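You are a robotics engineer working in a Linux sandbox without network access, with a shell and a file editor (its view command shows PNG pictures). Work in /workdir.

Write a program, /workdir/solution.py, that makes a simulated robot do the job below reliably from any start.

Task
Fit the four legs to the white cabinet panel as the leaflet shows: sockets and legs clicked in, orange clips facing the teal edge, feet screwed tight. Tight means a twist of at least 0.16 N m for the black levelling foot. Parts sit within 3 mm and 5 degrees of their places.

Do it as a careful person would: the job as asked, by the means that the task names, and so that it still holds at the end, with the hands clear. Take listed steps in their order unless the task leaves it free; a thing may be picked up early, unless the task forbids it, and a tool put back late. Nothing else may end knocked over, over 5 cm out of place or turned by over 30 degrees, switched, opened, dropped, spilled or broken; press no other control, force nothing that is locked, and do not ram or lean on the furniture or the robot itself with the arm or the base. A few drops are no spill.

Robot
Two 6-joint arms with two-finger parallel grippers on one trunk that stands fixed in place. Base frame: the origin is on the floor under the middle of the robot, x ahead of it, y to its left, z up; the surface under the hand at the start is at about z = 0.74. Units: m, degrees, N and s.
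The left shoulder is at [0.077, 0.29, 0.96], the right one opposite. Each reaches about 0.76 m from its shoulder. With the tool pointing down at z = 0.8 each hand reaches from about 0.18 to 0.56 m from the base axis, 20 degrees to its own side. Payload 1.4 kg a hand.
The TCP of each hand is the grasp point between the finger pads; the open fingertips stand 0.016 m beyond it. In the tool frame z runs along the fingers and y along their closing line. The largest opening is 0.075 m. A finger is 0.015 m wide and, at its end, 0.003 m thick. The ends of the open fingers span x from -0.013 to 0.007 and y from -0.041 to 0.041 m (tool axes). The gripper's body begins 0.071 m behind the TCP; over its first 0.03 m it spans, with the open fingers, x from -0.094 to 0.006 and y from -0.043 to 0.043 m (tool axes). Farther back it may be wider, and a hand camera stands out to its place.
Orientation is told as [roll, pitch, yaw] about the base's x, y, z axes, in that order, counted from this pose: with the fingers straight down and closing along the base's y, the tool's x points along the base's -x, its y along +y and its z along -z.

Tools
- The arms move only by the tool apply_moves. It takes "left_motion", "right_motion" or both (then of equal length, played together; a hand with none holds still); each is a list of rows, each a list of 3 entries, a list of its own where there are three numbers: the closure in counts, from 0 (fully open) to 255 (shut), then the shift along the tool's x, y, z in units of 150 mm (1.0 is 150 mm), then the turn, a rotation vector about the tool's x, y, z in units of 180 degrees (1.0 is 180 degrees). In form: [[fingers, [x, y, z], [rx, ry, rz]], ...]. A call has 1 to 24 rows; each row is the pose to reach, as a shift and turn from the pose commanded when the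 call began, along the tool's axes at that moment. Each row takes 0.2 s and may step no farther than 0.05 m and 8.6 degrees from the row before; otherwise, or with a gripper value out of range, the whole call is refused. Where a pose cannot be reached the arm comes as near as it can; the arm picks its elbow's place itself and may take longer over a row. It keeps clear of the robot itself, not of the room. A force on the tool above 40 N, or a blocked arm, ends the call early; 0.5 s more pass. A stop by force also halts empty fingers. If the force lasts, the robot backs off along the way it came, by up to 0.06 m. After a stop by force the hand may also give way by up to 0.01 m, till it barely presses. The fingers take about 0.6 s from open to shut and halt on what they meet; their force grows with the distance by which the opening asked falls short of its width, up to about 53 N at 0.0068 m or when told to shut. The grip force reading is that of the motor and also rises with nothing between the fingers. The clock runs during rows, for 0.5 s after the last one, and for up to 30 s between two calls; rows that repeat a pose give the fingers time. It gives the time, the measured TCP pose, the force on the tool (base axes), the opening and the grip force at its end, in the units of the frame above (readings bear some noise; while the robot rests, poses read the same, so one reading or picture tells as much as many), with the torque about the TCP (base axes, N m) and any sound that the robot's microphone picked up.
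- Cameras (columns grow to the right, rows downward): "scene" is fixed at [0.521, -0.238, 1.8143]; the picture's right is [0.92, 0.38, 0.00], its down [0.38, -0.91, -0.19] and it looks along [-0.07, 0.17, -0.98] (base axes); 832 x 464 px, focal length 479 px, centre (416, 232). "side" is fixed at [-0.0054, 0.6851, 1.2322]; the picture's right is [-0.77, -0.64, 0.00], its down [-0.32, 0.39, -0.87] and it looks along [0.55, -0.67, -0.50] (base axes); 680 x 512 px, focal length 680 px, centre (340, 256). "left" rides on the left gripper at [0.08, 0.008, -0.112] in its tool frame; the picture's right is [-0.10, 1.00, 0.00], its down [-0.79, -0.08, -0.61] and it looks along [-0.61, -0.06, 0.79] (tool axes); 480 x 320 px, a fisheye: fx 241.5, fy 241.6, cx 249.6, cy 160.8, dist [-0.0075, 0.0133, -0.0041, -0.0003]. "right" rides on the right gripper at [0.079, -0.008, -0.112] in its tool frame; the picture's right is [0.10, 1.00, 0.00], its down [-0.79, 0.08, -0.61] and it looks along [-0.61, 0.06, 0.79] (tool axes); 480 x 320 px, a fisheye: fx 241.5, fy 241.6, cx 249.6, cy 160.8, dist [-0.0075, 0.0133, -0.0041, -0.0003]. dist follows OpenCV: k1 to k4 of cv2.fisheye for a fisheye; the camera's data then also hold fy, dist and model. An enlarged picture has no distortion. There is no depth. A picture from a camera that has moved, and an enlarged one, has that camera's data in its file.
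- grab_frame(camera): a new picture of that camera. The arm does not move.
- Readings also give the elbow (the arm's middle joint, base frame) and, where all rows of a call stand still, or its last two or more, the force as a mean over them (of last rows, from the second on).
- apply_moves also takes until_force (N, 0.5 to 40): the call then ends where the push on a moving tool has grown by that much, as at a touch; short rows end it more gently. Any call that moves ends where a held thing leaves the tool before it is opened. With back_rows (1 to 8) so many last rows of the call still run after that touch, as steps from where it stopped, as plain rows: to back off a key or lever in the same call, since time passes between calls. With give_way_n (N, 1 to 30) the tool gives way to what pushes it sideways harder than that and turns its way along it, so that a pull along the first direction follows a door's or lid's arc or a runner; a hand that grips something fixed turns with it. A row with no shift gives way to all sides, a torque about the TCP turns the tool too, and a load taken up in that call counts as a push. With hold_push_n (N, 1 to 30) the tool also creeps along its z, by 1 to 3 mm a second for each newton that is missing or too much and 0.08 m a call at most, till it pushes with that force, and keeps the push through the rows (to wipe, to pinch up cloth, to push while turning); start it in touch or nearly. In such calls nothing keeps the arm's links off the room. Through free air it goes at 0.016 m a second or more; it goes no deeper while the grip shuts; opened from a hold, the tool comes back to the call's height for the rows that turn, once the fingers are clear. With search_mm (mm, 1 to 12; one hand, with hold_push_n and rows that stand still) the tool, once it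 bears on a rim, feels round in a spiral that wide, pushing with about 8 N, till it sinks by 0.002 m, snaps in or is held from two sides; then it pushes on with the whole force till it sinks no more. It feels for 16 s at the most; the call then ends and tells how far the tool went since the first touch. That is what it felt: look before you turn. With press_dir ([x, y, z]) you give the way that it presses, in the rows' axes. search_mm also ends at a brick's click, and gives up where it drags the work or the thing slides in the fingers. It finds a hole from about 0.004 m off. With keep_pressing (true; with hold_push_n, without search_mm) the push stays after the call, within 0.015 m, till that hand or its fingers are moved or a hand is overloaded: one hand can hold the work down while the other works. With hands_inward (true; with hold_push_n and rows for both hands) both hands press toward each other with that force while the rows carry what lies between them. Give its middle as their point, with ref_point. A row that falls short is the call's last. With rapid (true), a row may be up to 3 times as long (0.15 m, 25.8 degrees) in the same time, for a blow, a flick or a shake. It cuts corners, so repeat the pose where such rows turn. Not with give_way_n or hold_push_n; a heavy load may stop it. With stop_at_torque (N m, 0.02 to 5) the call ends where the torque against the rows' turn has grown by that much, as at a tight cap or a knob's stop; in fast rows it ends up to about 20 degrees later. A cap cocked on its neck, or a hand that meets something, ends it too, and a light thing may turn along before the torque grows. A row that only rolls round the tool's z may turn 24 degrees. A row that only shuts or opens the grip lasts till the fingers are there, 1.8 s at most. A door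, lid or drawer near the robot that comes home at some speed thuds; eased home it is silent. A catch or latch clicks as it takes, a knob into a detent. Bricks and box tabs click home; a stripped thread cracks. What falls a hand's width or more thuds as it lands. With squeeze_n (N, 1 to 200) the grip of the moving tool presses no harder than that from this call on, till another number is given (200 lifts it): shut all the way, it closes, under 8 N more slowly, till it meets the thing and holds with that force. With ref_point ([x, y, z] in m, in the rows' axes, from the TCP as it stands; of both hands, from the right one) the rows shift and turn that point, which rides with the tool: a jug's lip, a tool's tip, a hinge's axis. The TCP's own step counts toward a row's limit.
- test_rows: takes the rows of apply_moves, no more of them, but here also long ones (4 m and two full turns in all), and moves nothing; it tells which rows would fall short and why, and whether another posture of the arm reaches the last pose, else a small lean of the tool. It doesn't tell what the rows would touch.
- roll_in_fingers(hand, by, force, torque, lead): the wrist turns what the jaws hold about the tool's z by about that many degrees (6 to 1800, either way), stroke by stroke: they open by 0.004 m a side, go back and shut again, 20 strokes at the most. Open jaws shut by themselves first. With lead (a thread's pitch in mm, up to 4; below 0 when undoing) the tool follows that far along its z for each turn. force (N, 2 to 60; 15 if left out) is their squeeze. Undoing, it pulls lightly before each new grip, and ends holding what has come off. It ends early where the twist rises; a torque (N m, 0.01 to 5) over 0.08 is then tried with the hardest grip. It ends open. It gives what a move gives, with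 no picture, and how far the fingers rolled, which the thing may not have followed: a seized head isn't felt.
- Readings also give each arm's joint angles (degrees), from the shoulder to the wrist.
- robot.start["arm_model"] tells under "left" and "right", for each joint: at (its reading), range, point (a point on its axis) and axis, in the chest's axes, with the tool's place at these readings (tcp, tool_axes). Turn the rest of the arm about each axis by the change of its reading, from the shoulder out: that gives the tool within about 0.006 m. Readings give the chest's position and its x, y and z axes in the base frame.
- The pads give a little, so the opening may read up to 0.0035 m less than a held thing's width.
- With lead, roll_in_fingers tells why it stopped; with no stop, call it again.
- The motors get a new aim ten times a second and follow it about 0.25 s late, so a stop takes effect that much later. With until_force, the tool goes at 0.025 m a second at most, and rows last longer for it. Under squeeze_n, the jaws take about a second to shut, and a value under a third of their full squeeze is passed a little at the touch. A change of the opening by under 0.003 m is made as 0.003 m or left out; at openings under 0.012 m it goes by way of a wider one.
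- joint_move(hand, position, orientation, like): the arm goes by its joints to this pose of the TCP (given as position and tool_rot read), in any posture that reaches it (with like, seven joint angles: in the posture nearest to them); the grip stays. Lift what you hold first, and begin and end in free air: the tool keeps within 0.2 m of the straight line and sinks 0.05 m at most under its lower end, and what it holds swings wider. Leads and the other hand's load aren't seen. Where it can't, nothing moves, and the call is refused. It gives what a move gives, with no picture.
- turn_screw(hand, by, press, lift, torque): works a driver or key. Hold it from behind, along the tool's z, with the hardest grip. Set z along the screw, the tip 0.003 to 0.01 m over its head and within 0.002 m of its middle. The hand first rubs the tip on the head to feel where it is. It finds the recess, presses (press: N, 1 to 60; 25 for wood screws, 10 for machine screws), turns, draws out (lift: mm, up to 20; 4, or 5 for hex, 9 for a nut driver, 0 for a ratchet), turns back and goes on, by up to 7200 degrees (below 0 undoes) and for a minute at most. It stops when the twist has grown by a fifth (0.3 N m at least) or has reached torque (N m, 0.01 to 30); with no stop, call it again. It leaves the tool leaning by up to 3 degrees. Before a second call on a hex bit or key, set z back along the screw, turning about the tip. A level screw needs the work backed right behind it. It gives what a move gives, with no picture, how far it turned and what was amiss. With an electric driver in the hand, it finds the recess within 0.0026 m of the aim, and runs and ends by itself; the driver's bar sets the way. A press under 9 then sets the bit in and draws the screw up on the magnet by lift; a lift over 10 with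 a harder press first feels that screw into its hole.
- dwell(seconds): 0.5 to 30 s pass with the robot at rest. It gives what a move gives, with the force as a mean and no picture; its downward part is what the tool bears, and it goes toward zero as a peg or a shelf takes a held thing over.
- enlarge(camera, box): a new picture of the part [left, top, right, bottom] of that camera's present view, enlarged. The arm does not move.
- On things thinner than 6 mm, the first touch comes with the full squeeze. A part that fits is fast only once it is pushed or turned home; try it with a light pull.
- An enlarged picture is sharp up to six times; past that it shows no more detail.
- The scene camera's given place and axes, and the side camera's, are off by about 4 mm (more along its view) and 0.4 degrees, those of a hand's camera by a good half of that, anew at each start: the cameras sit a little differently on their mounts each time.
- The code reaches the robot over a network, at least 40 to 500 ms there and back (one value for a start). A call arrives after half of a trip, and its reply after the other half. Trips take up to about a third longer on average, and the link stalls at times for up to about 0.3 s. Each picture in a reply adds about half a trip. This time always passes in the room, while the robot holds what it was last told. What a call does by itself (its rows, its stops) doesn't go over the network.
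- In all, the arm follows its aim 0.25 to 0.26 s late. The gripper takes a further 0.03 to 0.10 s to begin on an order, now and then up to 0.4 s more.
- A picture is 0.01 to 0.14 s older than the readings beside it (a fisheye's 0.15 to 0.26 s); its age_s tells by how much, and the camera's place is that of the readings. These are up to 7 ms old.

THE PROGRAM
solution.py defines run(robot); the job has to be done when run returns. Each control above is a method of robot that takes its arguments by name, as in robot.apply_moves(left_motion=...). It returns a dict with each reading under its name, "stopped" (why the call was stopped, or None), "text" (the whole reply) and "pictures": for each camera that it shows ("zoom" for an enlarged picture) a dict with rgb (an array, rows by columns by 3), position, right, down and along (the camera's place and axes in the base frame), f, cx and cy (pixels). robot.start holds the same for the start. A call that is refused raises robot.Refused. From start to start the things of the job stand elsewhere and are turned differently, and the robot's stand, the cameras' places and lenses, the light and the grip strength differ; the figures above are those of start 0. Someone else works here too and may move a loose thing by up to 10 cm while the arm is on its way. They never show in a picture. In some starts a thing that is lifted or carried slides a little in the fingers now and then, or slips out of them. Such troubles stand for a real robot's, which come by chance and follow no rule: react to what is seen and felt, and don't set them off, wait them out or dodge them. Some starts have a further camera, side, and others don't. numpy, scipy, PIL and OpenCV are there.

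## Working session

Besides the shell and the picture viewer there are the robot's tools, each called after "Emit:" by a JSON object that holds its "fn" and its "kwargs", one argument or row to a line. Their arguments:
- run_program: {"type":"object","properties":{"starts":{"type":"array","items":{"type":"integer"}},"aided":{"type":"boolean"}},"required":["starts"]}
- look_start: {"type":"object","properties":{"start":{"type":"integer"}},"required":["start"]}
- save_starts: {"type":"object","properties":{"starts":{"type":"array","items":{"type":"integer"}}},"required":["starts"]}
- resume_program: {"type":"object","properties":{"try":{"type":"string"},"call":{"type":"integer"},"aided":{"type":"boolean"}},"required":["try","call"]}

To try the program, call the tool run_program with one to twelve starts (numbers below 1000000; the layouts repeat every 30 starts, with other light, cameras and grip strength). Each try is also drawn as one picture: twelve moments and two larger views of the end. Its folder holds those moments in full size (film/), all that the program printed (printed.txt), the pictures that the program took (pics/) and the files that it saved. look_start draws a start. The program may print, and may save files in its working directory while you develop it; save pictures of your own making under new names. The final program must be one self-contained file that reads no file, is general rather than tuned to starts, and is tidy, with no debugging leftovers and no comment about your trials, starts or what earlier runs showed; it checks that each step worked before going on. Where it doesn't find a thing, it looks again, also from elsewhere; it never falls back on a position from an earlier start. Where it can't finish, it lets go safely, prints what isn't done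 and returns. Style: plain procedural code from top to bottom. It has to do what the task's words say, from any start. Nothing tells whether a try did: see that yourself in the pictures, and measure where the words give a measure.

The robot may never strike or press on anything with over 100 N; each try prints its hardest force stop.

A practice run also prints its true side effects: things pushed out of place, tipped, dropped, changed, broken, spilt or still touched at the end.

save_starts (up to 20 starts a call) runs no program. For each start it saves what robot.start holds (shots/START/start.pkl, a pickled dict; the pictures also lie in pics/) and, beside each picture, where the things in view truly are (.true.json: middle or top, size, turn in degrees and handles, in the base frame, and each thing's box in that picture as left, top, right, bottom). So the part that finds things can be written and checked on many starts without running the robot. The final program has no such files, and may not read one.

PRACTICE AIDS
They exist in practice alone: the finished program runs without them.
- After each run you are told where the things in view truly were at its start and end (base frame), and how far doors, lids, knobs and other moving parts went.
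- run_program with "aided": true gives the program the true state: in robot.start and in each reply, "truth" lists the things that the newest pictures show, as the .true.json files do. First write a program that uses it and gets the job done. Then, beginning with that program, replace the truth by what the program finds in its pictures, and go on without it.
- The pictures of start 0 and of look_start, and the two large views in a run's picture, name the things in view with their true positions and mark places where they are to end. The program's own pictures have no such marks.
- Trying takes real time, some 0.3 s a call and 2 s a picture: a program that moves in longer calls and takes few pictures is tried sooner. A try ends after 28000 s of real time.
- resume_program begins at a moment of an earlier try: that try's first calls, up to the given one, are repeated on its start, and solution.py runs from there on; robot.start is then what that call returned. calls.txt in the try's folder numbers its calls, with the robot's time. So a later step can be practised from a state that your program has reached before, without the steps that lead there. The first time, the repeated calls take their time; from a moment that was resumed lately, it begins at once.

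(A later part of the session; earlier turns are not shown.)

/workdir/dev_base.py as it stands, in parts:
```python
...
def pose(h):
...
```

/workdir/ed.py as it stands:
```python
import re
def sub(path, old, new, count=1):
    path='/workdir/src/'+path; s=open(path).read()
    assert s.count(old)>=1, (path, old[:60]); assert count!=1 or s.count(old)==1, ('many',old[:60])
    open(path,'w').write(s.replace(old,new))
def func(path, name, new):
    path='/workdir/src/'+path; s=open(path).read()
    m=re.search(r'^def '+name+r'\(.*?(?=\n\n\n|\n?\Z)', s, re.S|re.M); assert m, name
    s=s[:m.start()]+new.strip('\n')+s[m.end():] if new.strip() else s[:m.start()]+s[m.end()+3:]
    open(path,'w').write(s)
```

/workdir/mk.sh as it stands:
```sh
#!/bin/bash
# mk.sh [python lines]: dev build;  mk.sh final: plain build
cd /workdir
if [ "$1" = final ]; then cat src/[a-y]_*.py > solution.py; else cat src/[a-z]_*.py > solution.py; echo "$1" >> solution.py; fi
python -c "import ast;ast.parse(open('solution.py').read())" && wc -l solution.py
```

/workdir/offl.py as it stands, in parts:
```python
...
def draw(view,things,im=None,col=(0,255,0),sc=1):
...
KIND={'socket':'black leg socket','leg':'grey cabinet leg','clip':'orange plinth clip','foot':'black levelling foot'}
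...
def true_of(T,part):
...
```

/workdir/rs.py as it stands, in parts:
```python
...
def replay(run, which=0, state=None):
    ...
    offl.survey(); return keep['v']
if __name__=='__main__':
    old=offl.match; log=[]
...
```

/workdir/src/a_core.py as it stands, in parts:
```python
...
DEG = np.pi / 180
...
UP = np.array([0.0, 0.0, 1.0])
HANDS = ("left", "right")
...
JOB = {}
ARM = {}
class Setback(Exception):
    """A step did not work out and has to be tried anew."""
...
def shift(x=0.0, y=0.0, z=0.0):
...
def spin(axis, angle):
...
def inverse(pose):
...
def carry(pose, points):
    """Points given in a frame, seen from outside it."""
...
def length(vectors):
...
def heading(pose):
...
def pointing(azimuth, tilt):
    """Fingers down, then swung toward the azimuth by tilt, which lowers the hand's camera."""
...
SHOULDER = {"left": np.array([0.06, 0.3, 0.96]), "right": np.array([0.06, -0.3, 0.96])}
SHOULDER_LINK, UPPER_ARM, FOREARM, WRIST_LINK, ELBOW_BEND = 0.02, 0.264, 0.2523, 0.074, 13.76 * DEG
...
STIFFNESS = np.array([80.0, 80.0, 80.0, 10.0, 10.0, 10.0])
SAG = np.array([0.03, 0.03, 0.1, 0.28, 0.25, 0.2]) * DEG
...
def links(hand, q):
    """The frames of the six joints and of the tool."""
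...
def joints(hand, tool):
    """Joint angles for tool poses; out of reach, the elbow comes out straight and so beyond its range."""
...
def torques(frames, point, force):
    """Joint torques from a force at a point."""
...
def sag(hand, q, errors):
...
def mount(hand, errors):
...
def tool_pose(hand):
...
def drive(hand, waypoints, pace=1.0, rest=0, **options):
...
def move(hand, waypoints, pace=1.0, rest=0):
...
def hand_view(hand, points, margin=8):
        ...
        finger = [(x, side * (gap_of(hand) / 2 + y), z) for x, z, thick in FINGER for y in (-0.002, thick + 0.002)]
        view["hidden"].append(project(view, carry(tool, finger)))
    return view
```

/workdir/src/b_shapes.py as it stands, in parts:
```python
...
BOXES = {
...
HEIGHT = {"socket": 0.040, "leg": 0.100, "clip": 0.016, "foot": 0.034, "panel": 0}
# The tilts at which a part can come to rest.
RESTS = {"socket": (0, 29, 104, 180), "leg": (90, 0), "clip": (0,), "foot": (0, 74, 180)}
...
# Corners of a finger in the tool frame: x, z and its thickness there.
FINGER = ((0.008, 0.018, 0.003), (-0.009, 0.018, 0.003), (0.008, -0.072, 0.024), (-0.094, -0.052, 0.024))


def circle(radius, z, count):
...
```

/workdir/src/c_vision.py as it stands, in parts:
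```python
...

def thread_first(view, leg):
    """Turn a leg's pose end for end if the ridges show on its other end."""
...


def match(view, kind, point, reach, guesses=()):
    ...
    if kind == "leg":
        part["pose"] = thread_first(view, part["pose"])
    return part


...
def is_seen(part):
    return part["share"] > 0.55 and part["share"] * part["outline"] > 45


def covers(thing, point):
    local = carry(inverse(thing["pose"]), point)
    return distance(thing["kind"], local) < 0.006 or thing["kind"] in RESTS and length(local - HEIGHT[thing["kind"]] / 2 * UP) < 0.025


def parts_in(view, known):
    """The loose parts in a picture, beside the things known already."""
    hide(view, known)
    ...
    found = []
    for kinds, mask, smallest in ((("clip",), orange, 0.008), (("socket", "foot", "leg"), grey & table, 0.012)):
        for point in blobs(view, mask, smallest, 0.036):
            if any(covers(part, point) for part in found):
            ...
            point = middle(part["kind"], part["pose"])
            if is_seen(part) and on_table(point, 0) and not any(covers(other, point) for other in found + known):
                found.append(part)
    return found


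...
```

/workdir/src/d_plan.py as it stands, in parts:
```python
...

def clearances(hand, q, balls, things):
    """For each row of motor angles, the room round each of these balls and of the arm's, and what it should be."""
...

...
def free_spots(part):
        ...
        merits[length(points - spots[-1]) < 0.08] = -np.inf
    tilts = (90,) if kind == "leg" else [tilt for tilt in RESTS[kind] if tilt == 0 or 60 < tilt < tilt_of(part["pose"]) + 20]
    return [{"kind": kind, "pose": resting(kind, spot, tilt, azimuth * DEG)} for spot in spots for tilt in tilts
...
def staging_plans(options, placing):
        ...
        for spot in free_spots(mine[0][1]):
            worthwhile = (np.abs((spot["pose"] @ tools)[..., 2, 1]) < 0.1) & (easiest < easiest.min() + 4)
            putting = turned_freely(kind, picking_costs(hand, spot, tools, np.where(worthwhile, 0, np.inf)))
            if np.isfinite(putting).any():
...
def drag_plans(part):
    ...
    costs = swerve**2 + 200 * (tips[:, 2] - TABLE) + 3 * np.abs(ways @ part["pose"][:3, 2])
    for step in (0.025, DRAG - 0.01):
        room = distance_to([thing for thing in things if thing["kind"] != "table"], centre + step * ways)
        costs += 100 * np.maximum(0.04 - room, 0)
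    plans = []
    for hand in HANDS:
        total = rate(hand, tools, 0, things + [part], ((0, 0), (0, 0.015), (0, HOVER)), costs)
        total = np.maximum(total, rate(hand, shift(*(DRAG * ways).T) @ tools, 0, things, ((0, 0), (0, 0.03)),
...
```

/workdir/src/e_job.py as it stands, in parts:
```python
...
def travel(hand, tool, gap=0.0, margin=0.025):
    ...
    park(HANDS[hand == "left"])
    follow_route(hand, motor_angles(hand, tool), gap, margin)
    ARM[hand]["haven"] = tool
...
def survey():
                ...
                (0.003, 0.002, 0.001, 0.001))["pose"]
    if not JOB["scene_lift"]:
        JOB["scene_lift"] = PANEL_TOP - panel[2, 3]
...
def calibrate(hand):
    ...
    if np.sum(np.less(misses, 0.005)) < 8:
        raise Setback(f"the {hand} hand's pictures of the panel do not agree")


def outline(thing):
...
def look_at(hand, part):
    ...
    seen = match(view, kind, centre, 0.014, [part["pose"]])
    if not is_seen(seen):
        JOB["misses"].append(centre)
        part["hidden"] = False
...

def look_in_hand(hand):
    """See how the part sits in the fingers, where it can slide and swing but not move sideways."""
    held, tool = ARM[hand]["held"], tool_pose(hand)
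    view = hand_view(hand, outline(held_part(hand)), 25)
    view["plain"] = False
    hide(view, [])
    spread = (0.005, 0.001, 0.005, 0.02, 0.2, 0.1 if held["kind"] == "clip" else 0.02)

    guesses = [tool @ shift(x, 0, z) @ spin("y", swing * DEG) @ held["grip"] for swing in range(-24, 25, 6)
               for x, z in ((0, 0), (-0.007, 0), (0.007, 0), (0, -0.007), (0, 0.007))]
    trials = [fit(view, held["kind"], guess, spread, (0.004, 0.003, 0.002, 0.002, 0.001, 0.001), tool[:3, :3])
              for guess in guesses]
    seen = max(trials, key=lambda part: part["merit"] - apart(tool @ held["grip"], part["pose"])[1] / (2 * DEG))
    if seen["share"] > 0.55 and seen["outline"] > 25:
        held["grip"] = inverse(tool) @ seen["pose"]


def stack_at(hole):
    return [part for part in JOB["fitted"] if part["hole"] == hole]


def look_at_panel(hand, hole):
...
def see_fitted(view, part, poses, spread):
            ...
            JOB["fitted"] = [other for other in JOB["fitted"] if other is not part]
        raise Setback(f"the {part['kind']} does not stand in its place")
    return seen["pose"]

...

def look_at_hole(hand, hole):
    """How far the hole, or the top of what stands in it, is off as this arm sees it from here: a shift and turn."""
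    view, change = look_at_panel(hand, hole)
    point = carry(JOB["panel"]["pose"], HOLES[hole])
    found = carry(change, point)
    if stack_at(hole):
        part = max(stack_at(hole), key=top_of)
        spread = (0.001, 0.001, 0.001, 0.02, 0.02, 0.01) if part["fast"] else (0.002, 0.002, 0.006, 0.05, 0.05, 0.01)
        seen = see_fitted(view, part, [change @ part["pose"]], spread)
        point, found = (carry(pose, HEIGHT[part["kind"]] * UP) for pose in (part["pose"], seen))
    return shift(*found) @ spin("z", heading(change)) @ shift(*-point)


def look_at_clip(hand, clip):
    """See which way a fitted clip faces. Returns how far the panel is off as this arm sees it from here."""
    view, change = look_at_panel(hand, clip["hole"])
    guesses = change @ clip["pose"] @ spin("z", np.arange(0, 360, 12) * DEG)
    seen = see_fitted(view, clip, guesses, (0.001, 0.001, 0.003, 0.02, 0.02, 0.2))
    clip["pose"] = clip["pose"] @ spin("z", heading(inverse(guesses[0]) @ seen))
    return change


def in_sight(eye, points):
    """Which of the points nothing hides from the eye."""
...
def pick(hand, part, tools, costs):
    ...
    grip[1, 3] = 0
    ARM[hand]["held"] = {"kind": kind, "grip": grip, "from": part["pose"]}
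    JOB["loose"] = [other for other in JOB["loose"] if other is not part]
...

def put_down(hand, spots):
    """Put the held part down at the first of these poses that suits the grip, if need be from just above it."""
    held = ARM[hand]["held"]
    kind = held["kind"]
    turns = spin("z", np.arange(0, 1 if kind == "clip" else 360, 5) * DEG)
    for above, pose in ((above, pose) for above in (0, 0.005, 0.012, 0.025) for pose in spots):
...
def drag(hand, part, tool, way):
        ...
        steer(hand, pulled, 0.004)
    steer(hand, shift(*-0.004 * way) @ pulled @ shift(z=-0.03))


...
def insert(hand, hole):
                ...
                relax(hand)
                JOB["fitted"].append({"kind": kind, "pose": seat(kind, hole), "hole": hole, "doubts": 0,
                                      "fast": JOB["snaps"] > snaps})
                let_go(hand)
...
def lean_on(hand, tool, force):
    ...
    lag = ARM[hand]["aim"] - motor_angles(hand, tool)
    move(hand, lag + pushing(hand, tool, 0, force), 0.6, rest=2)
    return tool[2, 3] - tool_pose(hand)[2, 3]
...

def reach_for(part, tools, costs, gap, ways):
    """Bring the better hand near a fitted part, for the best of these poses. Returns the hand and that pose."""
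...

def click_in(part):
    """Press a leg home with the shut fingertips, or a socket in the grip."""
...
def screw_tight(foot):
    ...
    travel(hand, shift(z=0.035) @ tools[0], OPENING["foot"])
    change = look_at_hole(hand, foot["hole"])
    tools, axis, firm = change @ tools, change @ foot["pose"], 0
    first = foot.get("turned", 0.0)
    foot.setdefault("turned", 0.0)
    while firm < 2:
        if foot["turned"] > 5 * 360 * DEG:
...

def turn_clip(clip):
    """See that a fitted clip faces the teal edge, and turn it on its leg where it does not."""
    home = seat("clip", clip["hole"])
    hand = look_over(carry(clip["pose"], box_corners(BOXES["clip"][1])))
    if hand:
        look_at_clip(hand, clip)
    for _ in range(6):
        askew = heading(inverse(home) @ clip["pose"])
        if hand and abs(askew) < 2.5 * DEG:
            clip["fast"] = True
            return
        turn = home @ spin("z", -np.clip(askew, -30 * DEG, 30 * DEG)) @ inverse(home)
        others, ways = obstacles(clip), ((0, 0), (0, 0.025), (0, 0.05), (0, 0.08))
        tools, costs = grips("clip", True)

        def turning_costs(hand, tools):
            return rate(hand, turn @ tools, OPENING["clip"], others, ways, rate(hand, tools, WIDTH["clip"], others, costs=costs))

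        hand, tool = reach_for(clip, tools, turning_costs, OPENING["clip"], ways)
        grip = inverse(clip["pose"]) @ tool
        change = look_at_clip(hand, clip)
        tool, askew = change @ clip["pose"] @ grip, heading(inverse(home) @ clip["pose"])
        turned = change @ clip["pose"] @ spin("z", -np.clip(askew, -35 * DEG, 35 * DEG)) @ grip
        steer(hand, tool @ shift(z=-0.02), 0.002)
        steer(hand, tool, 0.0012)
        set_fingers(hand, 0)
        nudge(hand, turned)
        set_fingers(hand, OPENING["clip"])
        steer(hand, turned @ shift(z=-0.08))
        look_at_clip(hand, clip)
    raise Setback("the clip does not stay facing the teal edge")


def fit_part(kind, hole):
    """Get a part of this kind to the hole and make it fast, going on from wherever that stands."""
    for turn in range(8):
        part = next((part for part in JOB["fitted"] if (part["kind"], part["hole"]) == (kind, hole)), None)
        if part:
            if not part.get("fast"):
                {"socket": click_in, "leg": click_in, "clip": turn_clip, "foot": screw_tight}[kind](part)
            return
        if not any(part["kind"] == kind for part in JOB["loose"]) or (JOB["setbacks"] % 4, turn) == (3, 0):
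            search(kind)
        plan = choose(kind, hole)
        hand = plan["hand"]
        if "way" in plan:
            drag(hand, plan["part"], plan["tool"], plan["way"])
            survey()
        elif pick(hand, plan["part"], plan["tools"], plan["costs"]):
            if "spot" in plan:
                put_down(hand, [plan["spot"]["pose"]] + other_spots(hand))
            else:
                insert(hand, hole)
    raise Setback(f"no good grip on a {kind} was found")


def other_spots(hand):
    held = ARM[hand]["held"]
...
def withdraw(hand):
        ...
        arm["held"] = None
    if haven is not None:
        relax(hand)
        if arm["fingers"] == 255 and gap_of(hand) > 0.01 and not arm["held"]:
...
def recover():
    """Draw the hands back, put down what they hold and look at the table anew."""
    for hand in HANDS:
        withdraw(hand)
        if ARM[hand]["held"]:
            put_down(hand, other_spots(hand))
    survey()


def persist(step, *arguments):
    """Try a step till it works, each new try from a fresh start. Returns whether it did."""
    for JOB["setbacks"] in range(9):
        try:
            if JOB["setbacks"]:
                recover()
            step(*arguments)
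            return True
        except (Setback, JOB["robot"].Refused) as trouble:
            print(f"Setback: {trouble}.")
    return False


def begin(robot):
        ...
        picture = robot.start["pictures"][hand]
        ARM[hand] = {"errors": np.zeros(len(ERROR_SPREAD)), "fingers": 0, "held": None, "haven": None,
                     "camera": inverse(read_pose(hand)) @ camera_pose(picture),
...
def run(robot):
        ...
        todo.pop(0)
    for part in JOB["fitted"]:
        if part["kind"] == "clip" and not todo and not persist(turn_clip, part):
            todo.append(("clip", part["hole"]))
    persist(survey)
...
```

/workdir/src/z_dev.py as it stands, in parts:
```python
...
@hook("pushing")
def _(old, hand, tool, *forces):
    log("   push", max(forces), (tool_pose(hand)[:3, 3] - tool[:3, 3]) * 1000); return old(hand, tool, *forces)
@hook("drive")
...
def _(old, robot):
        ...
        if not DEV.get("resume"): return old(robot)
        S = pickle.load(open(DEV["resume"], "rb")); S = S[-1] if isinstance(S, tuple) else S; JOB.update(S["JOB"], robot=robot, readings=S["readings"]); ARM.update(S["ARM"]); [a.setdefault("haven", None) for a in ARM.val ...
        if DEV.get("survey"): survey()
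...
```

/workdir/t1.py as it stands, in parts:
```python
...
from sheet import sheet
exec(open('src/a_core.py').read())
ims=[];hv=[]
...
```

```bash
cd /workdir && cp -r src src_033 && cat > e1.py <<'EOF'
from ed import *
# contact point for pushes
func('a_core.py','motor_angles','''
def motor_angles(hand, tool, force=None, point=(0, 0, 0)):
    """What to tell the motors so that the tool truly gets there and presses with that force at that point of it."""
    errors = ARM[hand]["errors"]
    q = joints(hand, inverse(mount(hand, errors)) @ tool)
    aim = np.where((q[..., 2:3] > ELBOW_BEND + 1e-6), q - errors[:6] - sag(hand, q, errors), 0.0)
    if force is not None:
        frames = links(hand, q)
        aim = aim + torques(frames, carry(frames[..., 6, :, :], point), force) * (1 / STIFFNESS + SAG)
    return aim
''')
sub('a_core.py','''        view["hidden"].append(project(view, carry(tool, finger)))
    return view''','''        view["hidden"].append(project(view, carry(tool, finger)))
    view["hidden"].append(project(view, carry(tool, box_corners(GRIPPER_BODY))))
    return view''')
sub('b_shapes.py','''(-0.094, -0.052, 0.024))
''','''(-0.094, -0.052, 0.024))
GRIPPER_BODY = (-0.1, -0.06, -0.105, 0.012, 0.06, -0.069)
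''')
func('c_vision.py','thread_first','''
def end_for_end(leg):
    return leg @ shift(z=HEIGHT["leg"]) @ spin("y", np.pi)


def ridges(view, leg):
    """How plainly the ridges of a thread show at the top of a leg with this pose."""
    eye = carry(inverse(leg), view["pose"][:3, 3])
    around, z = np.meshgrid(np.arctan2(eye[1], eye[0]) + np.linspace(-0.8, 0.8, 7), np.linspace(0.069, 0.097, 57),
                            indexing="ij")
    pixels = project(view, carry(leg, np.stack([0.0155 * np.cos(around), 0.0155 * np.sin(around), z], -1)))
    shades = np.diff(np.log(sample(tones(view, "leg")[1], pixels) + 30)) * sample(view["open"], pixels)[:, 1:]
    return np.abs(shades @ (np.hanning(56) * np.exp(2j * np.pi * z[0, 1:] / PITCH))).mean()


def thread_up(view, leg, guesses):
    """Turn a leg's pose so that its top is the threaded end. A guess is overruled only by plain ridges."""
    alike = [guess[:3, 2] @ leg[:3, 2] for guess in guesses if abs(guess[:3, 2] @ leg[:3, 2]) > 0.7]
    leg = end_for_end(leg) if sum(alike) < 0 else leg
    bar = 3 * ridges(view, leg) + 0.1 if alike else ridges(view, leg)
    return end_for_end(leg) if ridges(view, end_for_end(leg)) > bar else leg
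''')
sub('c_vision.py','thread_first(view, part["pose"])','thread_up(view, part["pose"], guesses)')
sub('b_shapes.py','''# The tilts at which''','''PITCH = 0.004
# The tilts at which''')
sub('c_vision.py','''    return part["share"] > 0.55 and part["share"] * part["outline"] > 45
''','''    return part["share"] > 0.55 and part["share"] * part["outline"] > 45


def filling(view, mask, part):
    """How much of a part's inside the mask takes up."""
    centre = middle(part["kind"], part["pose"])
    points = centre + np.multiply.outer((0.3, 0.5, 0.7), carry(part["pose"], hull_points(part["kind"])) - centre)
    shown = sample(view["open"], project(view, points))
    return (sample(mask.astype(np.float32), project(view, points)) * shown).sum() / max(shown.sum(), 1)
''')
sub('c_vision.py','''            if is_seen(part) and on_table(point, 0) and not any(covers(other, point) for other in found + known):
''','''            part["fill"] = filling(view, mask, part)
            if is_seen(part) and on_table(point, -0.02) and not any(covers(other, point) for other in found + known):
''')
func('e_job.py','look_in_hand','''
def look_in_hand(hand):
    """See how the part sits in the fingers, where it can slide and swing but not move sideways."""
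    part, tool = held_part(hand), tool_pose(hand)
    kind, grip = part["kind"], ARM[hand]["held"]["grip"]
    view = hand_view(hand, outline(part), 25)
    view["plain"] = False
    hide(view, [])
    spread = (0.004, 0.001, 0.004, 0.02, 0.04, 0.1 if kind == "clip" else 0.02)
    guesses = [tool @ shift(x, 0, z) @ spin("y", swing * DEG) @ grip for swing in range(-24, 25, 6)
               for x, z in ((0, 0), (-0.007, 0), (0.007, 0), (0, -0.007), (0, 0.007))]

    def likelihood(trial):
        slid = length(middle(kind, trial["pose"]) - middle(kind, part["pose"]))
        return trial["share"] - apart(part["pose"], trial["pose"])[1] / (60 * DEG) - slid / 0.2

    seen = max((fit(view, kind, guess, spread, (0.004, 0.003, 0.002, 0.002, 0.001, 0.001), tool[:3, :3])
                for guess in guesses), key=likelihood)
    if seen["share"] > 0.55 and seen["outline"] > 25:
        ARM[hand]["held"]["grip"] = inverse(tool) @ seen["pose"]
''')
EOF
python e1.py && cat > rs2.py <<'EOF'
# replay surveys of runs against the truth:  rs2.py 'glob of s_*.pkl' [show]
import offl
from PIL import Image
from offl import *
from rs import replay
import os
np.set_printoptions(precision=3)
def again(f):
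    run=f.split('/')[1]; n=int(f[-8:-4]); T,S=pickle.load(open(f,'rb'))
    which=sorted(glob.glob(f'runs/{run}/s_*.pkl')).index(f)
    st={k:S['JOB'][k] for k in ('scene_lift','panel','fitted')}
    return replay(run,which,st),T,S
if __name__=='__main__':
  old=offl.match; log=[]
  def m(*a):
    r=old(*a); log.append(r); return r
  offl.match=m; tot=0; bad=0; fills=[]
  for f in sorted(sum([glob.glob(g) for g in sys.argv[1].split(',')],[])):
    log.clear()
    try: v,T,S=again(f)
    except Exception as e: print(f,repr(e)); continue
    tot+=1
    loose=[t for t in T if t['name'] in KIND.values() and min(length((np.array(t['centre'])-middle(p['kind'],p['pose'])+S['off'])[:2])+(KIND[p['kind']]!=t['name']) for p in JOB['fitted']+[{'kind':'leg','pose':np.eye(4)}])>0.02]
    msg=''
    for p in JOB['loose']:
        t,e=true_of(T,p); e=e-S['off']
        if t['name']!=KIND[p['kind']] or length(e)>0.012: msg+=f" FALSE {p['kind']}{middle(p['kind'],p['pose'])} sh {p['share']:.2f} fill {p.get('fill',0):.2f}"
        else:
            fills.append((round(p.get('fill',0),2),p['kind'],round(p['share'],2)))
            if t in loose: loose.remove(t)
            if abs(tilt_of(p['pose'])-t.get('tilt',0))>14: msg+=f" TILT {p['kind']} {tilt_of(p['pose']):.0f}/{t.get('tilt')}"
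            if p['kind']=='leg':
                hide(v,[]); a,b=ridges(v,p['pose']),ridges(v,end_for_end(p['pose']))
                if a<3*b+0.05: msg+=f' ridges {a:.2f} {b:.2f}'
    for t in loose: msg+=f" MISSED {t['name']} {t['centre']} {t.get('tilt')}"
    if msg: print(f[5:],msg,flush=True); bad+=1
    if len(sys.argv)>2:
        for r in log: print('  ',r['kind'],middle(r['kind'],r['pose']),round(tilt_of(r['pose'])),round(r['share'],2),round(r['outline']),round(r['merit']),round(r.get('fill',0),2), any(r is p for p in JOB['loose']))
        print(JOB['table']); Image.fromarray(draw(v,JOB['loose'])).save('v/a.png')
  print(bad,'of',tot); print(sorted(fills)[:25])
EOF
ls runs/033_*/s_*.pkl | wc -l; (time python rs2.py 'runs/033_start6[1-4]/s_*.pkl') > o1.txt 2>&1 & cd /workdir; (time python rs2.py 'runs/033_start6[5-9]/s_*.pkl') > o2.txt 2>&1; wait; cut -c1-260 o1.txt o2.txt
```

```text
85
033_start61/s_0265.pkl  FALSE leg[0.58  0.242 0.775] sh 0.67 fill 0.00
033_start61/s_0277.pkl  FALSE leg[0.586 0.242 0.775] sh 0.63 fill 0.00
033_start61/s_0288.pkl  FALSE leg[0.587 0.242 0.775] sh 0.63 fill 0.00
033_start61/s_0359.pkl  FALSE leg[0.58  0.242 0.775] sh 0.67 fill 0.00
033_start61/s_0405.pkl  FALSE leg[0.581 0.242 0.775] sh 0.68 fill 0.00
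033_start61/s_0428.pkl  FALSE leg[0.581 0.242 0.775] sh 0.67 fill 0.00
033_start61/s_0449.pkl  FALSE leg[0.581 0.242 0.775] sh 0.67 fill 0.00
033_start61/s_0494.pkl  FALSE leg[0.581 0.242 0.775] sh 0.67 fill 0.00
033_start61/s_0603.pkl  FALSE leg[0.58  0.242 0.775] sh 0.66 fill 0.00
033_start61/s_0641.pkl  FALSE leg[0.581 0.242 0.775] sh 0.67 fill 0.00
033_start61/s_0662.pkl  FALSE leg[0.58  0.242 0.775] sh 0.67 fill 0.00
033_start61/s_0681.pkl  FALSE leg[0.58  0.242 0.775] sh 0.66 fill 0.00
033_start61/s_1538.pkl  FALSE leg[0.624 0.172 0.774] sh 0.55 fill 0.66
033_start62/s_0009.pkl  ridges 0.07 0.01
033_start62/s_0719.pkl  ridges 0.04 0.00
033_start62/s_1438.pkl  FALSE leg[0.55  0.072 0.774] sh 0.57 fill 0.62
033_start63/s_0272.pkl  ridges 0.08 0.02
033_start63/s_0285.pkl  ridges 0.07 0.02
033_start63/s_1054.pkl  FALSE leg[0.462 0.185 0.808] sh 0.72 fill 0.00
033_start64/s_0007.pkl  ridges 0.11 0.02
033_start64/s_0114.pkl  TILT socket 2/29
033_start64/s_0139.pkl  TILT socket 1/29
22 of 40
[(np.float32(0.48), 'foot', np.float64(0.99)), (np.float32(0.49), 'foot', np.float64(0.99)), (np.float32(0.49), 'foot', np.float64(1.0)), (np.float32(0.49), 'foot', np.float64(1.0)), (np.float32(0.49), 'foot', np.float64(1.0)), (np.float32(0.49), 'foot', np.fl

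real	4m6.039s
user	3m39.614s
sys	0m4.249s
033_start65/s_0006.pkl  ridges 0.14 0.03
033_start65/s_0090.pkl  ridges 0.13 0.03
033_start65/s_0255.pkl  ridges 0.13 0.03
033_start65/s_0263.pkl  ridges 0.14 0.03
033_start65/s_0267.pkl  ridges 0.13 0.03
033_start65/s_0271.pkl  ridges 0.14 0.03
033_start65/s_0275.pkl  ridges 0.14 0.03
033_start65/s_0283.pkl  ridges 0.13 0.04
033_start66/s_0007.pkl  FALSE clip[0.49  0.342 0.747] sh 0.99 fill 1.00 FALSE clip[ 0.482 -0.33   0.747] sh 1.00 fill 1.00 FALSE foot[0.228 0.339 0.757] sh 1.00 fill 1.00 FALSE foot[0.219 0.166 0.758] sh 1.00 fill 1.00 FALSE foot[ 0.227 -0.216  0.757] sh 1.00 
033_start66/s_0503.pkl  FALSE leg[0.38  0.173 0.808] sh 0.77 fill 0.00
033_start67/s_0007.pkl  FALSE clip[ 0.498 -0.315  0.747] sh 0.99 fill 1.00 FALSE clip[0.438 0.304 0.748] sh 1.00 fill 1.00 FALSE socket[ 0.604 -0.289  0.761] sh 1.00 fill 1.00 FALSE foot[ 0.302 -0.352  0.756] sh 1.00 fill 1.00 FALSE foot[0.252 0.196 0.756] sh 
033_start67/s_0187.pkl  ridges 0.05 0.01
033_start67/s_0250.pkl  TILT socket 6/29 ridges 0.05 0.01
033_start67/s_0270.pkl  ridges 0.05 0.01 MISSED black leg socket [0.728, 0.266, 0.76] 29
033_start67/s_0297.pkl  ridges 0.07 0.01 MISSED black leg socket [0.706, 0.235, 0.76] 29
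033_start67/s_0308.pkl  ridges 0.06 0.01 MISSED black leg socket [0.706, 0.235, 0.76] 29
033_start67/s_0367.pkl  ridges 0.07 0.01 MISSED black leg socket [0.706, 0.235, 0.76] 29
033_start67/s_0402.pkl  ridges 0.07 0.01 MISSED black leg socket [0.717, 0.212, 0.761] 22
033_start67/s_0413.pkl  ridges 0.07 0.01 MISSED black leg socket [0.717, 0.212, 0.761] 22
033_start67/s_0441.pkl  ridges 0.07 0.01 MISSED black leg socket [0.717, 0.212, 0.761] 22
033_start67/s_0446.pkl  ridges 0.06 0.01 MISSED black leg socket [0.717, 0.212, 0.761] 22
033_start67/s_0469.pkl  ridges 0.06 0.01 MISSED black leg socket [0.716, 0.172, 0.763] 29
033_start67/s_0480.pkl  ridges 0.06 0.01 MISSED black leg socket [0.716, 0.172, 0.763] 29
033_start67/s_0551.pkl  ridges 0.06 0.02 MISSED black leg socket [0.716, 0.172, 0.763] 29
033_start67/s_0620.pkl  ridges 0.07 0.01 MISSED black leg socket [0.716, 0.172, 0.763] 29
25 of 45
[(np.float32(0.75), 'leg', np.float64(1.0)), (np.float32(0.75), 'leg', np.float64(1.0)), (np.float32(0.75), 'leg', np.float64(1.0)), (np.float32(0.75), 'leg', np.float64(1.0)), (np.float32(0.75), 'leg', np.float64(1.0)), (np.float32(0.75), 'leg', np.float64(1.

real	5m2.151s
user	4m29.173s
sys	0m5.025s
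```

```bash
cd /workdir && cat > e2.py <<'EOF'
from ed import *
sub('c_vision.py','''    for kinds, mask, smallest in ((("clip",), orange, 0.008), (("socket", "foot", "leg"), grey & table, 0.012)):
        for point in blobs(view, mask, smallest, 0.036):''','''    for kinds, mask, smallest in ((("clip",), orange > 0, 0.008), (("socket", "foot", "leg"), grey, 0.012)):
        for point in blobs(view, mask & table, smallest, 0.036):''')
sub('c_vision.py','''            part["fill"] = filling(view, mask, part)
            if is_seen(part) and on_table(point, -0.02) and not any(covers(other, point) for other in found + known):
''','''            is_new = on_table(point, -0.02) and not any(covers(other, point) for other in found + known)
            if is_new and is_seen(part) and part["share"] * filling(view, mask, part) > 0.42:
''')
# staging and dragging
sub('d_plan.py','''[tilt for tilt in RESTS[kind] if tilt == 0 or 60 < tilt < tilt_of(part["pose"]) + 20]''','''[tilt for tilt in RESTS[kind] if tilt < tilt_of(part["pose"]) + 20]''')
sub('d_plan.py','''            worthwhile = (np.abs((spot["pose"] @ tools)[..., 2, 1]) < 0.1) & (easiest < easiest.min() + 4)
''','''            level = np.abs((spot["pose"] @ tools)[..., 2, 1]) < (0.1 if tilt_of(spot["pose"]) > 60 else 0.5)
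            worthwhile = level & (easiest < easiest.min() + 4)
''')
sub('d_plan.py','''    for step in (0.025, DRAG - 0.01):
        room = distance_to([thing for thing in things if thing["kind"] != "table"], centre + step * ways)
        costs += 100 * np.maximum(0.04 - room, 0)
''','''    for step in (0.025, DRAG - 0.01):
        ends = centre + step * ways
        room = distance_to([thing for thing in things if thing["kind"] != "table"], ends)
        reach = np.min([length(ends - SHOULDER[hand]) for hand in HANDS], 0)
        costs += 100 * np.maximum(0.04 - room, 0) + 50 * np.maximum(reach - 0.62, 0) + 2 * ~in_sight(JOB["scene_eye"], ends)
''')
s=open('src/e_job.py').read()
import re
m=re.search(r'^def in_sight\(.*?\n\n\n',s,re.S|re.M); open('src/e_job.py','w').write(s.replace(m[0],''))
sub('d_plan.py','def clearances(',m[0]+'def clearances(')
sub('e_job.py','''    steer(hand, shift(*-0.004 * way) @ pulled @ shift(z=-0.03))
''','''    part.update(pose=shift(*(DRAG - 0.01) * way) @ part["pose"], hidden=False)
    steer(hand, shift(*-0.004 * way) @ pulled @ shift(z=-0.03))
''')
sub('e_job.py','''    if not is_seen(seen):
        JOB["misses"]''','''    if not is_seen(seen) and (seen["share"] < 0.7 or seen["outline"] < 25):
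        JOB["misses"]''')
# pressing
func('e_job.py','pushing','''
def pushing(hand, tool, forces, point=(0, 0, 0)):
    """Motor angles that keep the tool in this pose while the downward push of that point runs through these values."""
    steps = np.concatenate([np.linspace(low, high, int(abs(high - low) / 3) + 2)[1:]
                            for low, high in zip(forces, forces[1:])])
    return np.array([motor_angles(hand, tool, -force * UP, point) for force in steps])
''')
sub('e_job.py','''    move(hand, lag + pushing(hand, tool, 0, force), 0.6, rest=2)''','''    drive(hand, lag + pushing(hand, tool, (0, force)), 0.6, rest=2)''')
func('e_job.py','press','''
def press(hand, tool, snaps, fingertip=None):
    """Press down ever harder, easing off each time, till there is one more snap than this.

    A fingertip on a leg is free to drift and tilt the leg, so each push is aimed against that.
    """
    rest, against = 0, np.zeros(2)
    for force in (14, 18, 22, 26, 30, 35):
        if JOB["snaps"] > snaps:
            return
        aim = shift(*against, tool_pose(hand)[2, 3] - tool[2, 3] - 0.002) @ tool
        stopped = drive(hand, pushing(hand, aim, (rest, force, force, force, 6), fingertip or (0, 0, 0)), 0.8)
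        rest = 0 if stopped else 6
        if fingertip:
            against = np.clip(against + 0.8 * (tool - tool_pose(hand))[:2, 3], -0.015, 0.015)
''')
func('e_job.py','click_in','''
def click_socket(socket):
    """Take hold of a socket that stands in its hole and press it home."""
    (tools, costs), snaps = grips("socket"), JOB["snaps"]
    hand, tool = reach_for(socket, tools, lambda hand, tools: costs + strain(hand, tools, 26), OPENING["socket"], FROM_ABOVE)
    tool = look_at_hole(hand, socket["hole"])[1] @ tool
    steer(hand, shift(z=0.012) @ tool, 0.002)
    nudge(hand, shift(z=-0.002) @ tool)
    set_fingers(hand, 0)
    press(hand, tool, snaps)
    relax(hand)
    socket["fast"] = JOB["snaps"] > snaps
    set_fingers(hand, OPENING["socket"])
    steer(hand, shift(z=0.04) @ tool, 0.01)
    if not socket["fast"]:
        raise Setback("the socket does not click in")


def click_leg(leg):
    """Set a leg upright in its socket and press it home with the shut fingertips."""
    snaps, tilts = JOB["snaps"], np.arange(-35, 76, 5) * DEG
    if leg["presses"] == 3:
        pull_out(leg)
        raise Setback("the leg was taken out again")
    tools = shift(z=HEIGHT["leg"]) @ pointing(np.arange(0, 360, 10)[:, None] * DEG, tilts)
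    tools = tools @ shift(-np.clip(0.05 * tilts, -0.008, 0.007), 0, -0.016)
    hand, tool = reach_for(leg, tools, lambda hand, tools: strain(hand, tools, 26) - tools[..., 2, 2] ** 2, 0, FROM_ABOVE)
    fingertip = tuple(carry(inverse(tool) @ leg["pose"], HEIGHT["leg"] * UP))
    upright, leaning = (change @ tool for change in look_at_hole(hand, leg["hole"]))
    steer(hand, shift(z=0.012) @ leaning, 0.002)
    nudge(hand, shift(z=-0.002) @ leaning)
    press(hand, upright, snaps, fingertip)
    relax(hand)
    leg.update(fast=JOB["snaps"] > snaps, presses=leg["presses"] + 1)
    steer(hand, shift(z=0.04) @ upright, 0.01)
    if not leg["fast"]:
        raise Setback("the leg does not click in")


def pull_out(leg):
    """Lift a leg out of its socket."""
    tools, costs = grips("leg")
    hand, tool = reach_for(leg, tools, lambda hand, tools: costs, OPENING["leg"], ((0, 0), (0.03, 0), (0.06, 0)))
    grip = inverse(tool) @ leg["pose"]
    tool = look_at_hole(hand, leg["hole"])[1] @ tool
    steer(hand, shift(z=0.035) @ tool, 0.0015)
    steer(hand, tool, 0.002)
    set_fingers(hand, 0)
    ARM[hand]["held"] = {"kind": "leg", "grip": grip, "from": []}
    check_grip(hand)
    JOB["fitted"] = [other for other in JOB["fitted"] if other is not leg]
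    steer(hand, shift(z=0.06) @ tool)
''')
sub('e_job.py','''def reach_for(''','''FROM_ABOVE = ((0.008, 0), (0.05, 0))


def reach_for(''')
func('e_job.py','look_at_hole','''
def look_at_hole(hand, hole):
    """How far the panel is off as this arm sees it from here, and how far the hole or the top of what stands in it."""
    view, change = look_at_panel(hand, hole)
    point = carry(JOB["panel"]["pose"], HOLES[hole])
    found = carry(change, point)
    if stack_at(hole):
        part = max(stack_at(hole), key=top_of)
        spread = (0.001, 0.001, 0.001, 0.02, 0.02, 0.01) if part["fast"] else (0.002, 0.002, 0.006, 0.05, 0.05, 0.01)
        seen = see_fitted(view, part, [change @ part["pose"]], spread)["pose"]
        point, found = (carry(pose, HEIGHT[part["kind"]] * UP) for pose in (part["pose"], seen))
    return change, shift(*found) @ spin("z", heading(change)) @ shift(*-point)
''')
sub('e_job.py','''        raise Setback(f"the {part['kind']} does not stand in its place")
    return seen["pose"]''','''        raise Setback(f"the {part['kind']} does not stand in its place")
    return seen''')
func('e_job.py','look_at_clip','''
def look_at_clip(hand, clip):
    """See which way a fitted clip faces. Returns how far the panel is off from here, and whether the clip showed well."""
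    view, change = look_at_panel(hand, clip["hole"])
    guesses = change @ clip["pose"] @ spin("z", np.arange(0, 360, 12) * DEG)
    seen = see_fitted(view, clip, guesses, (0.001, 0.001, 0.003, 0.02, 0.02, 0.2))
    if seen["outline"] > 30:
        clip["pose"] = clip["pose"] @ spin("z", heading(inverse(guesses[0]) @ seen["pose"]))
    return change, seen["outline"] > 60 and seen["share"] > 0.7
''')
sub('e_job.py','''    change = look_at_hole(hand, foot["hole"])
''','''    change = look_at_hole(hand, foot["hole"])[1]
''')
sub('e_job.py','''        look_in_hand(hand)
        tool = look_at_hole(hand, hole) @ seat(kind, hole) @ turns[index] @ inverse(held["grip"])
''','''        look_in_hand(hand)
        tool = turns[index] @ inverse(held["grip"])
        if np.isinf(placing_costs(hand, kind, hole, tool[None])[0]) and apart(tool, tools[index])[1] > 2 * DEG:
            continue
        tool = look_at_hole(hand, hole)[1] @ seat(kind, hole) @ tool
''')
sub('e_job.py','''"hole": hole, "doubts": 0,
                                      "fast"''','''"hole": hole, "doubts": 0,
                                      "presses": 0, "turned": 0.0, "fast"''')
sub('e_job.py','''    first = foot.get("turned", 0.0)
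    foot.setdefault("turned", 0.0)
''','''    first = foot["turned"]
''')
func('e_job.py','turn_clip','''
def turn_clip(clip):
    """Turn a fitted clip on its leg toward the teal edge."""
    home, others = seat("clip", clip["hole"]), obstacles(clip)
    turn = home @ spin("z", -np.clip(askew(clip), -30 * DEG, 30 * DEG)) @ inverse(home)
    (tools, costs), ways = grips("clip", True), ((0, 0), (0, 0.025), (0, 0.05), (0, 0.08))

    def turning_costs(hand, tools):
        return rate(hand, turn @ tools, OPENING["clip"], others, ways, rate(hand, tools, WIDTH["clip"], others, costs=costs))

    hand, tool = reach_for(clip, tools, turning_costs, OPENING["clip"], ways)
    grip = inverse(clip["pose"]) @ tool
    change = look_at_clip(hand, clip)[0]
    tool = change @ clip["pose"] @ grip
    steer(hand, tool @ shift(z=-0.02), 0.002)
    steer(hand, tool, 0.0012)
    set_fingers(hand, 0)
    clip["pose"] = clip["pose"] @ spin("z", -np.clip(askew(clip), -35 * DEG, 35 * DEG))
    tool = change @ clip["pose"] @ grip
    nudge(hand, tool)
    set_fingers(hand, OPENING["clip"])
    steer(hand, tool @ shift(z=-0.05))


def askew(clip):
    return heading(inverse(JOB["panel"]["pose"]) @ clip["pose"])


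def face_edge(clip):
    """See that a fitted clip faces the teal edge, and turn it where it does not."""
    for attempt in range(7):
        hand = look_over(carry(clip["pose"], box_corners(BOXES["clip"][1])))
        if hand and look_at_clip(hand, clip)[1]:
            if abs(askew(clip)) < (2 + 0.2 * attempt) * DEG:
                clip["fast"] = True
                return
            turn_clip(clip)
    raise Setback("the clip is not seen to face the teal edge")
''')
func('e_job.py','fit_part','''
def fit_part(kind, hole):
    """Get a part of this kind to the hole and make it fast, going on from wherever that stands."""
    for turn in range(8):
        for part in stack_at(hole):
            if part["kind"] == kind:
                if not part["fast"]:
                    {"socket": click_socket, "leg": click_leg, "clip": face_edge, "foot": screw_tight}[kind](part)
                return
        loose, fitted = (sum(part["kind"] == kind for part in JOB[place]) for place in ("loose", "fitted"))
        if not loose or loose + fitted < NEEDED[kind] and (JOB["setbacks"] % 3, turn) == (2, 0):
            search(kind)
        plan = choose(kind, hole)
        hand = plan["hand"]
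        if "way" in plan:
            drag(hand, plan["part"], plan["tool"], plan["way"])
            survey()
        elif pick(hand, plan["part"], plan["tools"], plan["costs"]):
            if "spot" in plan:
                put_down(hand, [plan["spot"]["pose"]])
            else:
                insert(hand, hole)
    raise Setback(f"no good grip on a {kind} was found")
''')
func('e_job.py','other_spots','')
sub('e_job.py','''def put_down(hand, spots):
    """Put the held part down at the first of these poses that suits the grip, if need be from just above it."""
    held = ARM[hand]["held"]
    kind = held["kind"]
''','''def put_down(hand, wished=()):
    """Put the held part down as wished, or else where it suits the grip, if need be from just above that place."""
    held = ARM[hand]["held"]
    kind = held["kind"]
    free = free_spots({"kind": kind, "pose": (held["from"] + [np.eye(4)])[0]})
    spots = [*wished, *(spot["pose"] for spot in free), *held["from"]]
''')
sub('e_job.py','"from": part["pose"]}','"from": [part["pose"]]}')
sub('e_job.py','''            put_down(hand, other_spots(hand))
''','''            put_down(hand)
''')
sub('b_shapes.py','''PITCH = 0.004
''','''NEEDED = {"socket": 4, "leg": 4, "clip": 2, "foot": 4}
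PITCH = 0.004
''')
func('e_job.py','persist','''
def persist(step, *arguments):
    """Try a step till it works, each try from a fresh look at the table. Returns whether it did."""
    for JOB["setbacks"] in range(9):
        try:
            start_afresh()
            step(*arguments)
            return True
        except (Setback, JOB["robot"].Refused) as trouble:
            print(f"Setback: {trouble}.")
            JOB["upset"] = True
    return False
''')
func('e_job.py','recover','''
def start_afresh():
    """After a setback draw the hands back and put down what they hold; then look at the table anew."""
    for hand in HANDS:
        if JOB["setbacks"]:
            withdraw(hand)
        if ARM[hand]["held"]:
            put_down(hand)
    survey()
''')
sub('e_job.py','''            JOB["upset"] = True
''','')
func('e_job.py','run','''
def calibrate_arms():
    for hand in HANDS:
        if not ARM[hand]["known"]:
            calibrate(hand)


def check_clips():
    """See that the clips have kept their way while the feet were screwed on."""
    for part in JOB["fitted"]:
        if part["kind"] == "clip":
            face_edge(part)


def leave():
    """See that the hands have let go of everything."""
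    if any(ARM[hand]["held"] for hand in HANDS):
        raise Setback("a hand is not empty")


def run(robot):
    begin(robot)
    if not persist(calibrate_arms):
        print("Nothing is done: the work could not be seen well enough.")
        return
    todo = fitting_order()
    while todo and persist(fit_part, *todo[0]):
        todo.pop(0)
    undone = [f"the {kind} at hole {hole}" for kind, hole in todo]
    if not todo and not persist(check_clips):
        undone.append("the way that the clips face")
    persist(leave)
    print("Not done: " + ", ".join(undone) if undone else "All done.")
''')
sub('e_job.py','''        raise Setback(f"the {hand} hand's pictures of the panel do not agree")
''','''        raise Setback(f"the {hand} hand's pictures of the panel do not agree")
    ARM[hand]["known"] = True
''')
sub('e_job.py','''"held": None, "haven": None,''','''"held": None, "haven": None, "known": False,''')
# dev hooks
sub('z_dev.py','''def _(old, hand, tool, *forces):
    log("   push", max(forces), (tool_pose(hand)[:3, 3] - tool[:3, 3]) * 1000); return old(hand, tool, *forces)''','''def _(old, hand, tool, forces, *a):
    log("   push", max(forces), (tool_pose(hand)[:3, 3] - DEV.get("press", tool)[:3, 3]) * 1000); return old(hand, tool, forces, *a)
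@hook("press")
def _(old, hand, tool, *a):
    DEV["press"] = tool
    try: return old(hand, tool, *a)
    finally: DEV.pop("press"); log("   pressed", (tool_pose(hand)[:3, 3] - tool[:3, 3]) * 1000, f"tilt {np.arccos(-tool[2,2])/DEG:.0f}")''')
sub('z_dev.py','''        for part in JOB["fitted"]:
            if part["kind"] == "clip" and not todo: persist(turn_clip, part)
        persist(survey)''','''        if not todo: persist(check_clips)
        persist(leave)''')
sub('z_dev.py','''[p.setdefault("doubts", 0) for p in JOB["fitted"]]''','''[(p.setdefault("presses", 0), p.setdefault("turned", 0.0)) for p in JOB["fitted"]]''')
EOF
python e2.py && ./mk.sh '' && cat > t24.py <<'EOF'
from offl import *
np.set_printoptions(precision=2)
S=pickle.load(open('runs/033_start65/state_0255.pkl','rb')); JOB.update(S['JOB'],readings=S['readings']); ARM.update(S['ARM'])
leg=[p for p in JOB['fitted'] if p['kind']=='leg'][0]; print(leg['pose'][:3,3], [length(leg['pose'][:3,3]+0.1*UP-SHOULDER[h]) for h in HANDS])
tilts=np.arange(-35, 76, 5) * DEG
tools = shift(z=HEIGHT["leg"]) @ pointing(np.arange(0, 360, 10)[:, None] * DEG, tilts)
tools = leg['pose']@tools @ shift(-np.clip(0.05 * tilts, -0.008, 0.007), 0, -0.016)
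for h in HANDS:
    c=rate(h,tools,0,obstacles(),FROM_ABOVE,strain(h,tools,26)-tools[...,2,2]**2); print(h,c.min(0)); 
    i=np.unravel_index(c.argmin(),c.shape); print(i,motor_angles(h,tools[i])/DEG,motor_angles(h,tools[i],-26*UP)/DEG)
EOF
python t24.py
```

```text
2056 solution.py
[0.65 0.02 0.76] [np.float64(0.6626594417086231), np.float64(0.6767081096939648)]
left [ inf  inf  inf  inf  inf  inf  inf  inf  inf  inf  inf  inf  inf  inf  inf  inf  inf 3.59 3.67 3.75 3.82 3.88 3.93]
(np.int64(15), np.int64(17)) [-23.91  60.61  48.41  23.86   4.94   2.84] [-23.91  72.95  57.01  47.97   3.92   2.89]
right [ inf  inf  inf  inf  inf  inf  inf  inf  inf  inf  inf  inf  inf  inf  inf  inf  inf 5.27 3.67 3.75 3.82 3.88 3.93]
(np.int64(19), np.int64(18)) [32.01 61.13 50.16 16.11 16.56 10.81] [32.01 73.6  58.86 41.21 12.7  10.81]
```

```bash
cd /workdir && cat > e3.py <<'EOF'
from ed import *
sub('e_job.py','''    if haven is not None:
        relax(hand)''','''    if haven is not None and apart(tool_pose(hand), haven)[0] > 0.015:
        relax(hand)''')
sub('e_job.py','''    """After a setback draw the hands back and put down what they hold; then look at the table anew."""
    for hand in HANDS:
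        if JOB["setbacks"]:
            withdraw(hand)
''','''    """Draw the hands back, put down what they hold and look at the table anew."""
    for hand in HANDS:
        withdraw(hand)
''')
EOF
python e3.py && ./mk.sh '' && python -m pyflakes solution.py 2>/dev/null | head; du -sh runs; df -h . | tail -1
```

```text
2055 solution.py
2.5G	runs
/dev/vda        252G  4.0G   78G   5% /
```

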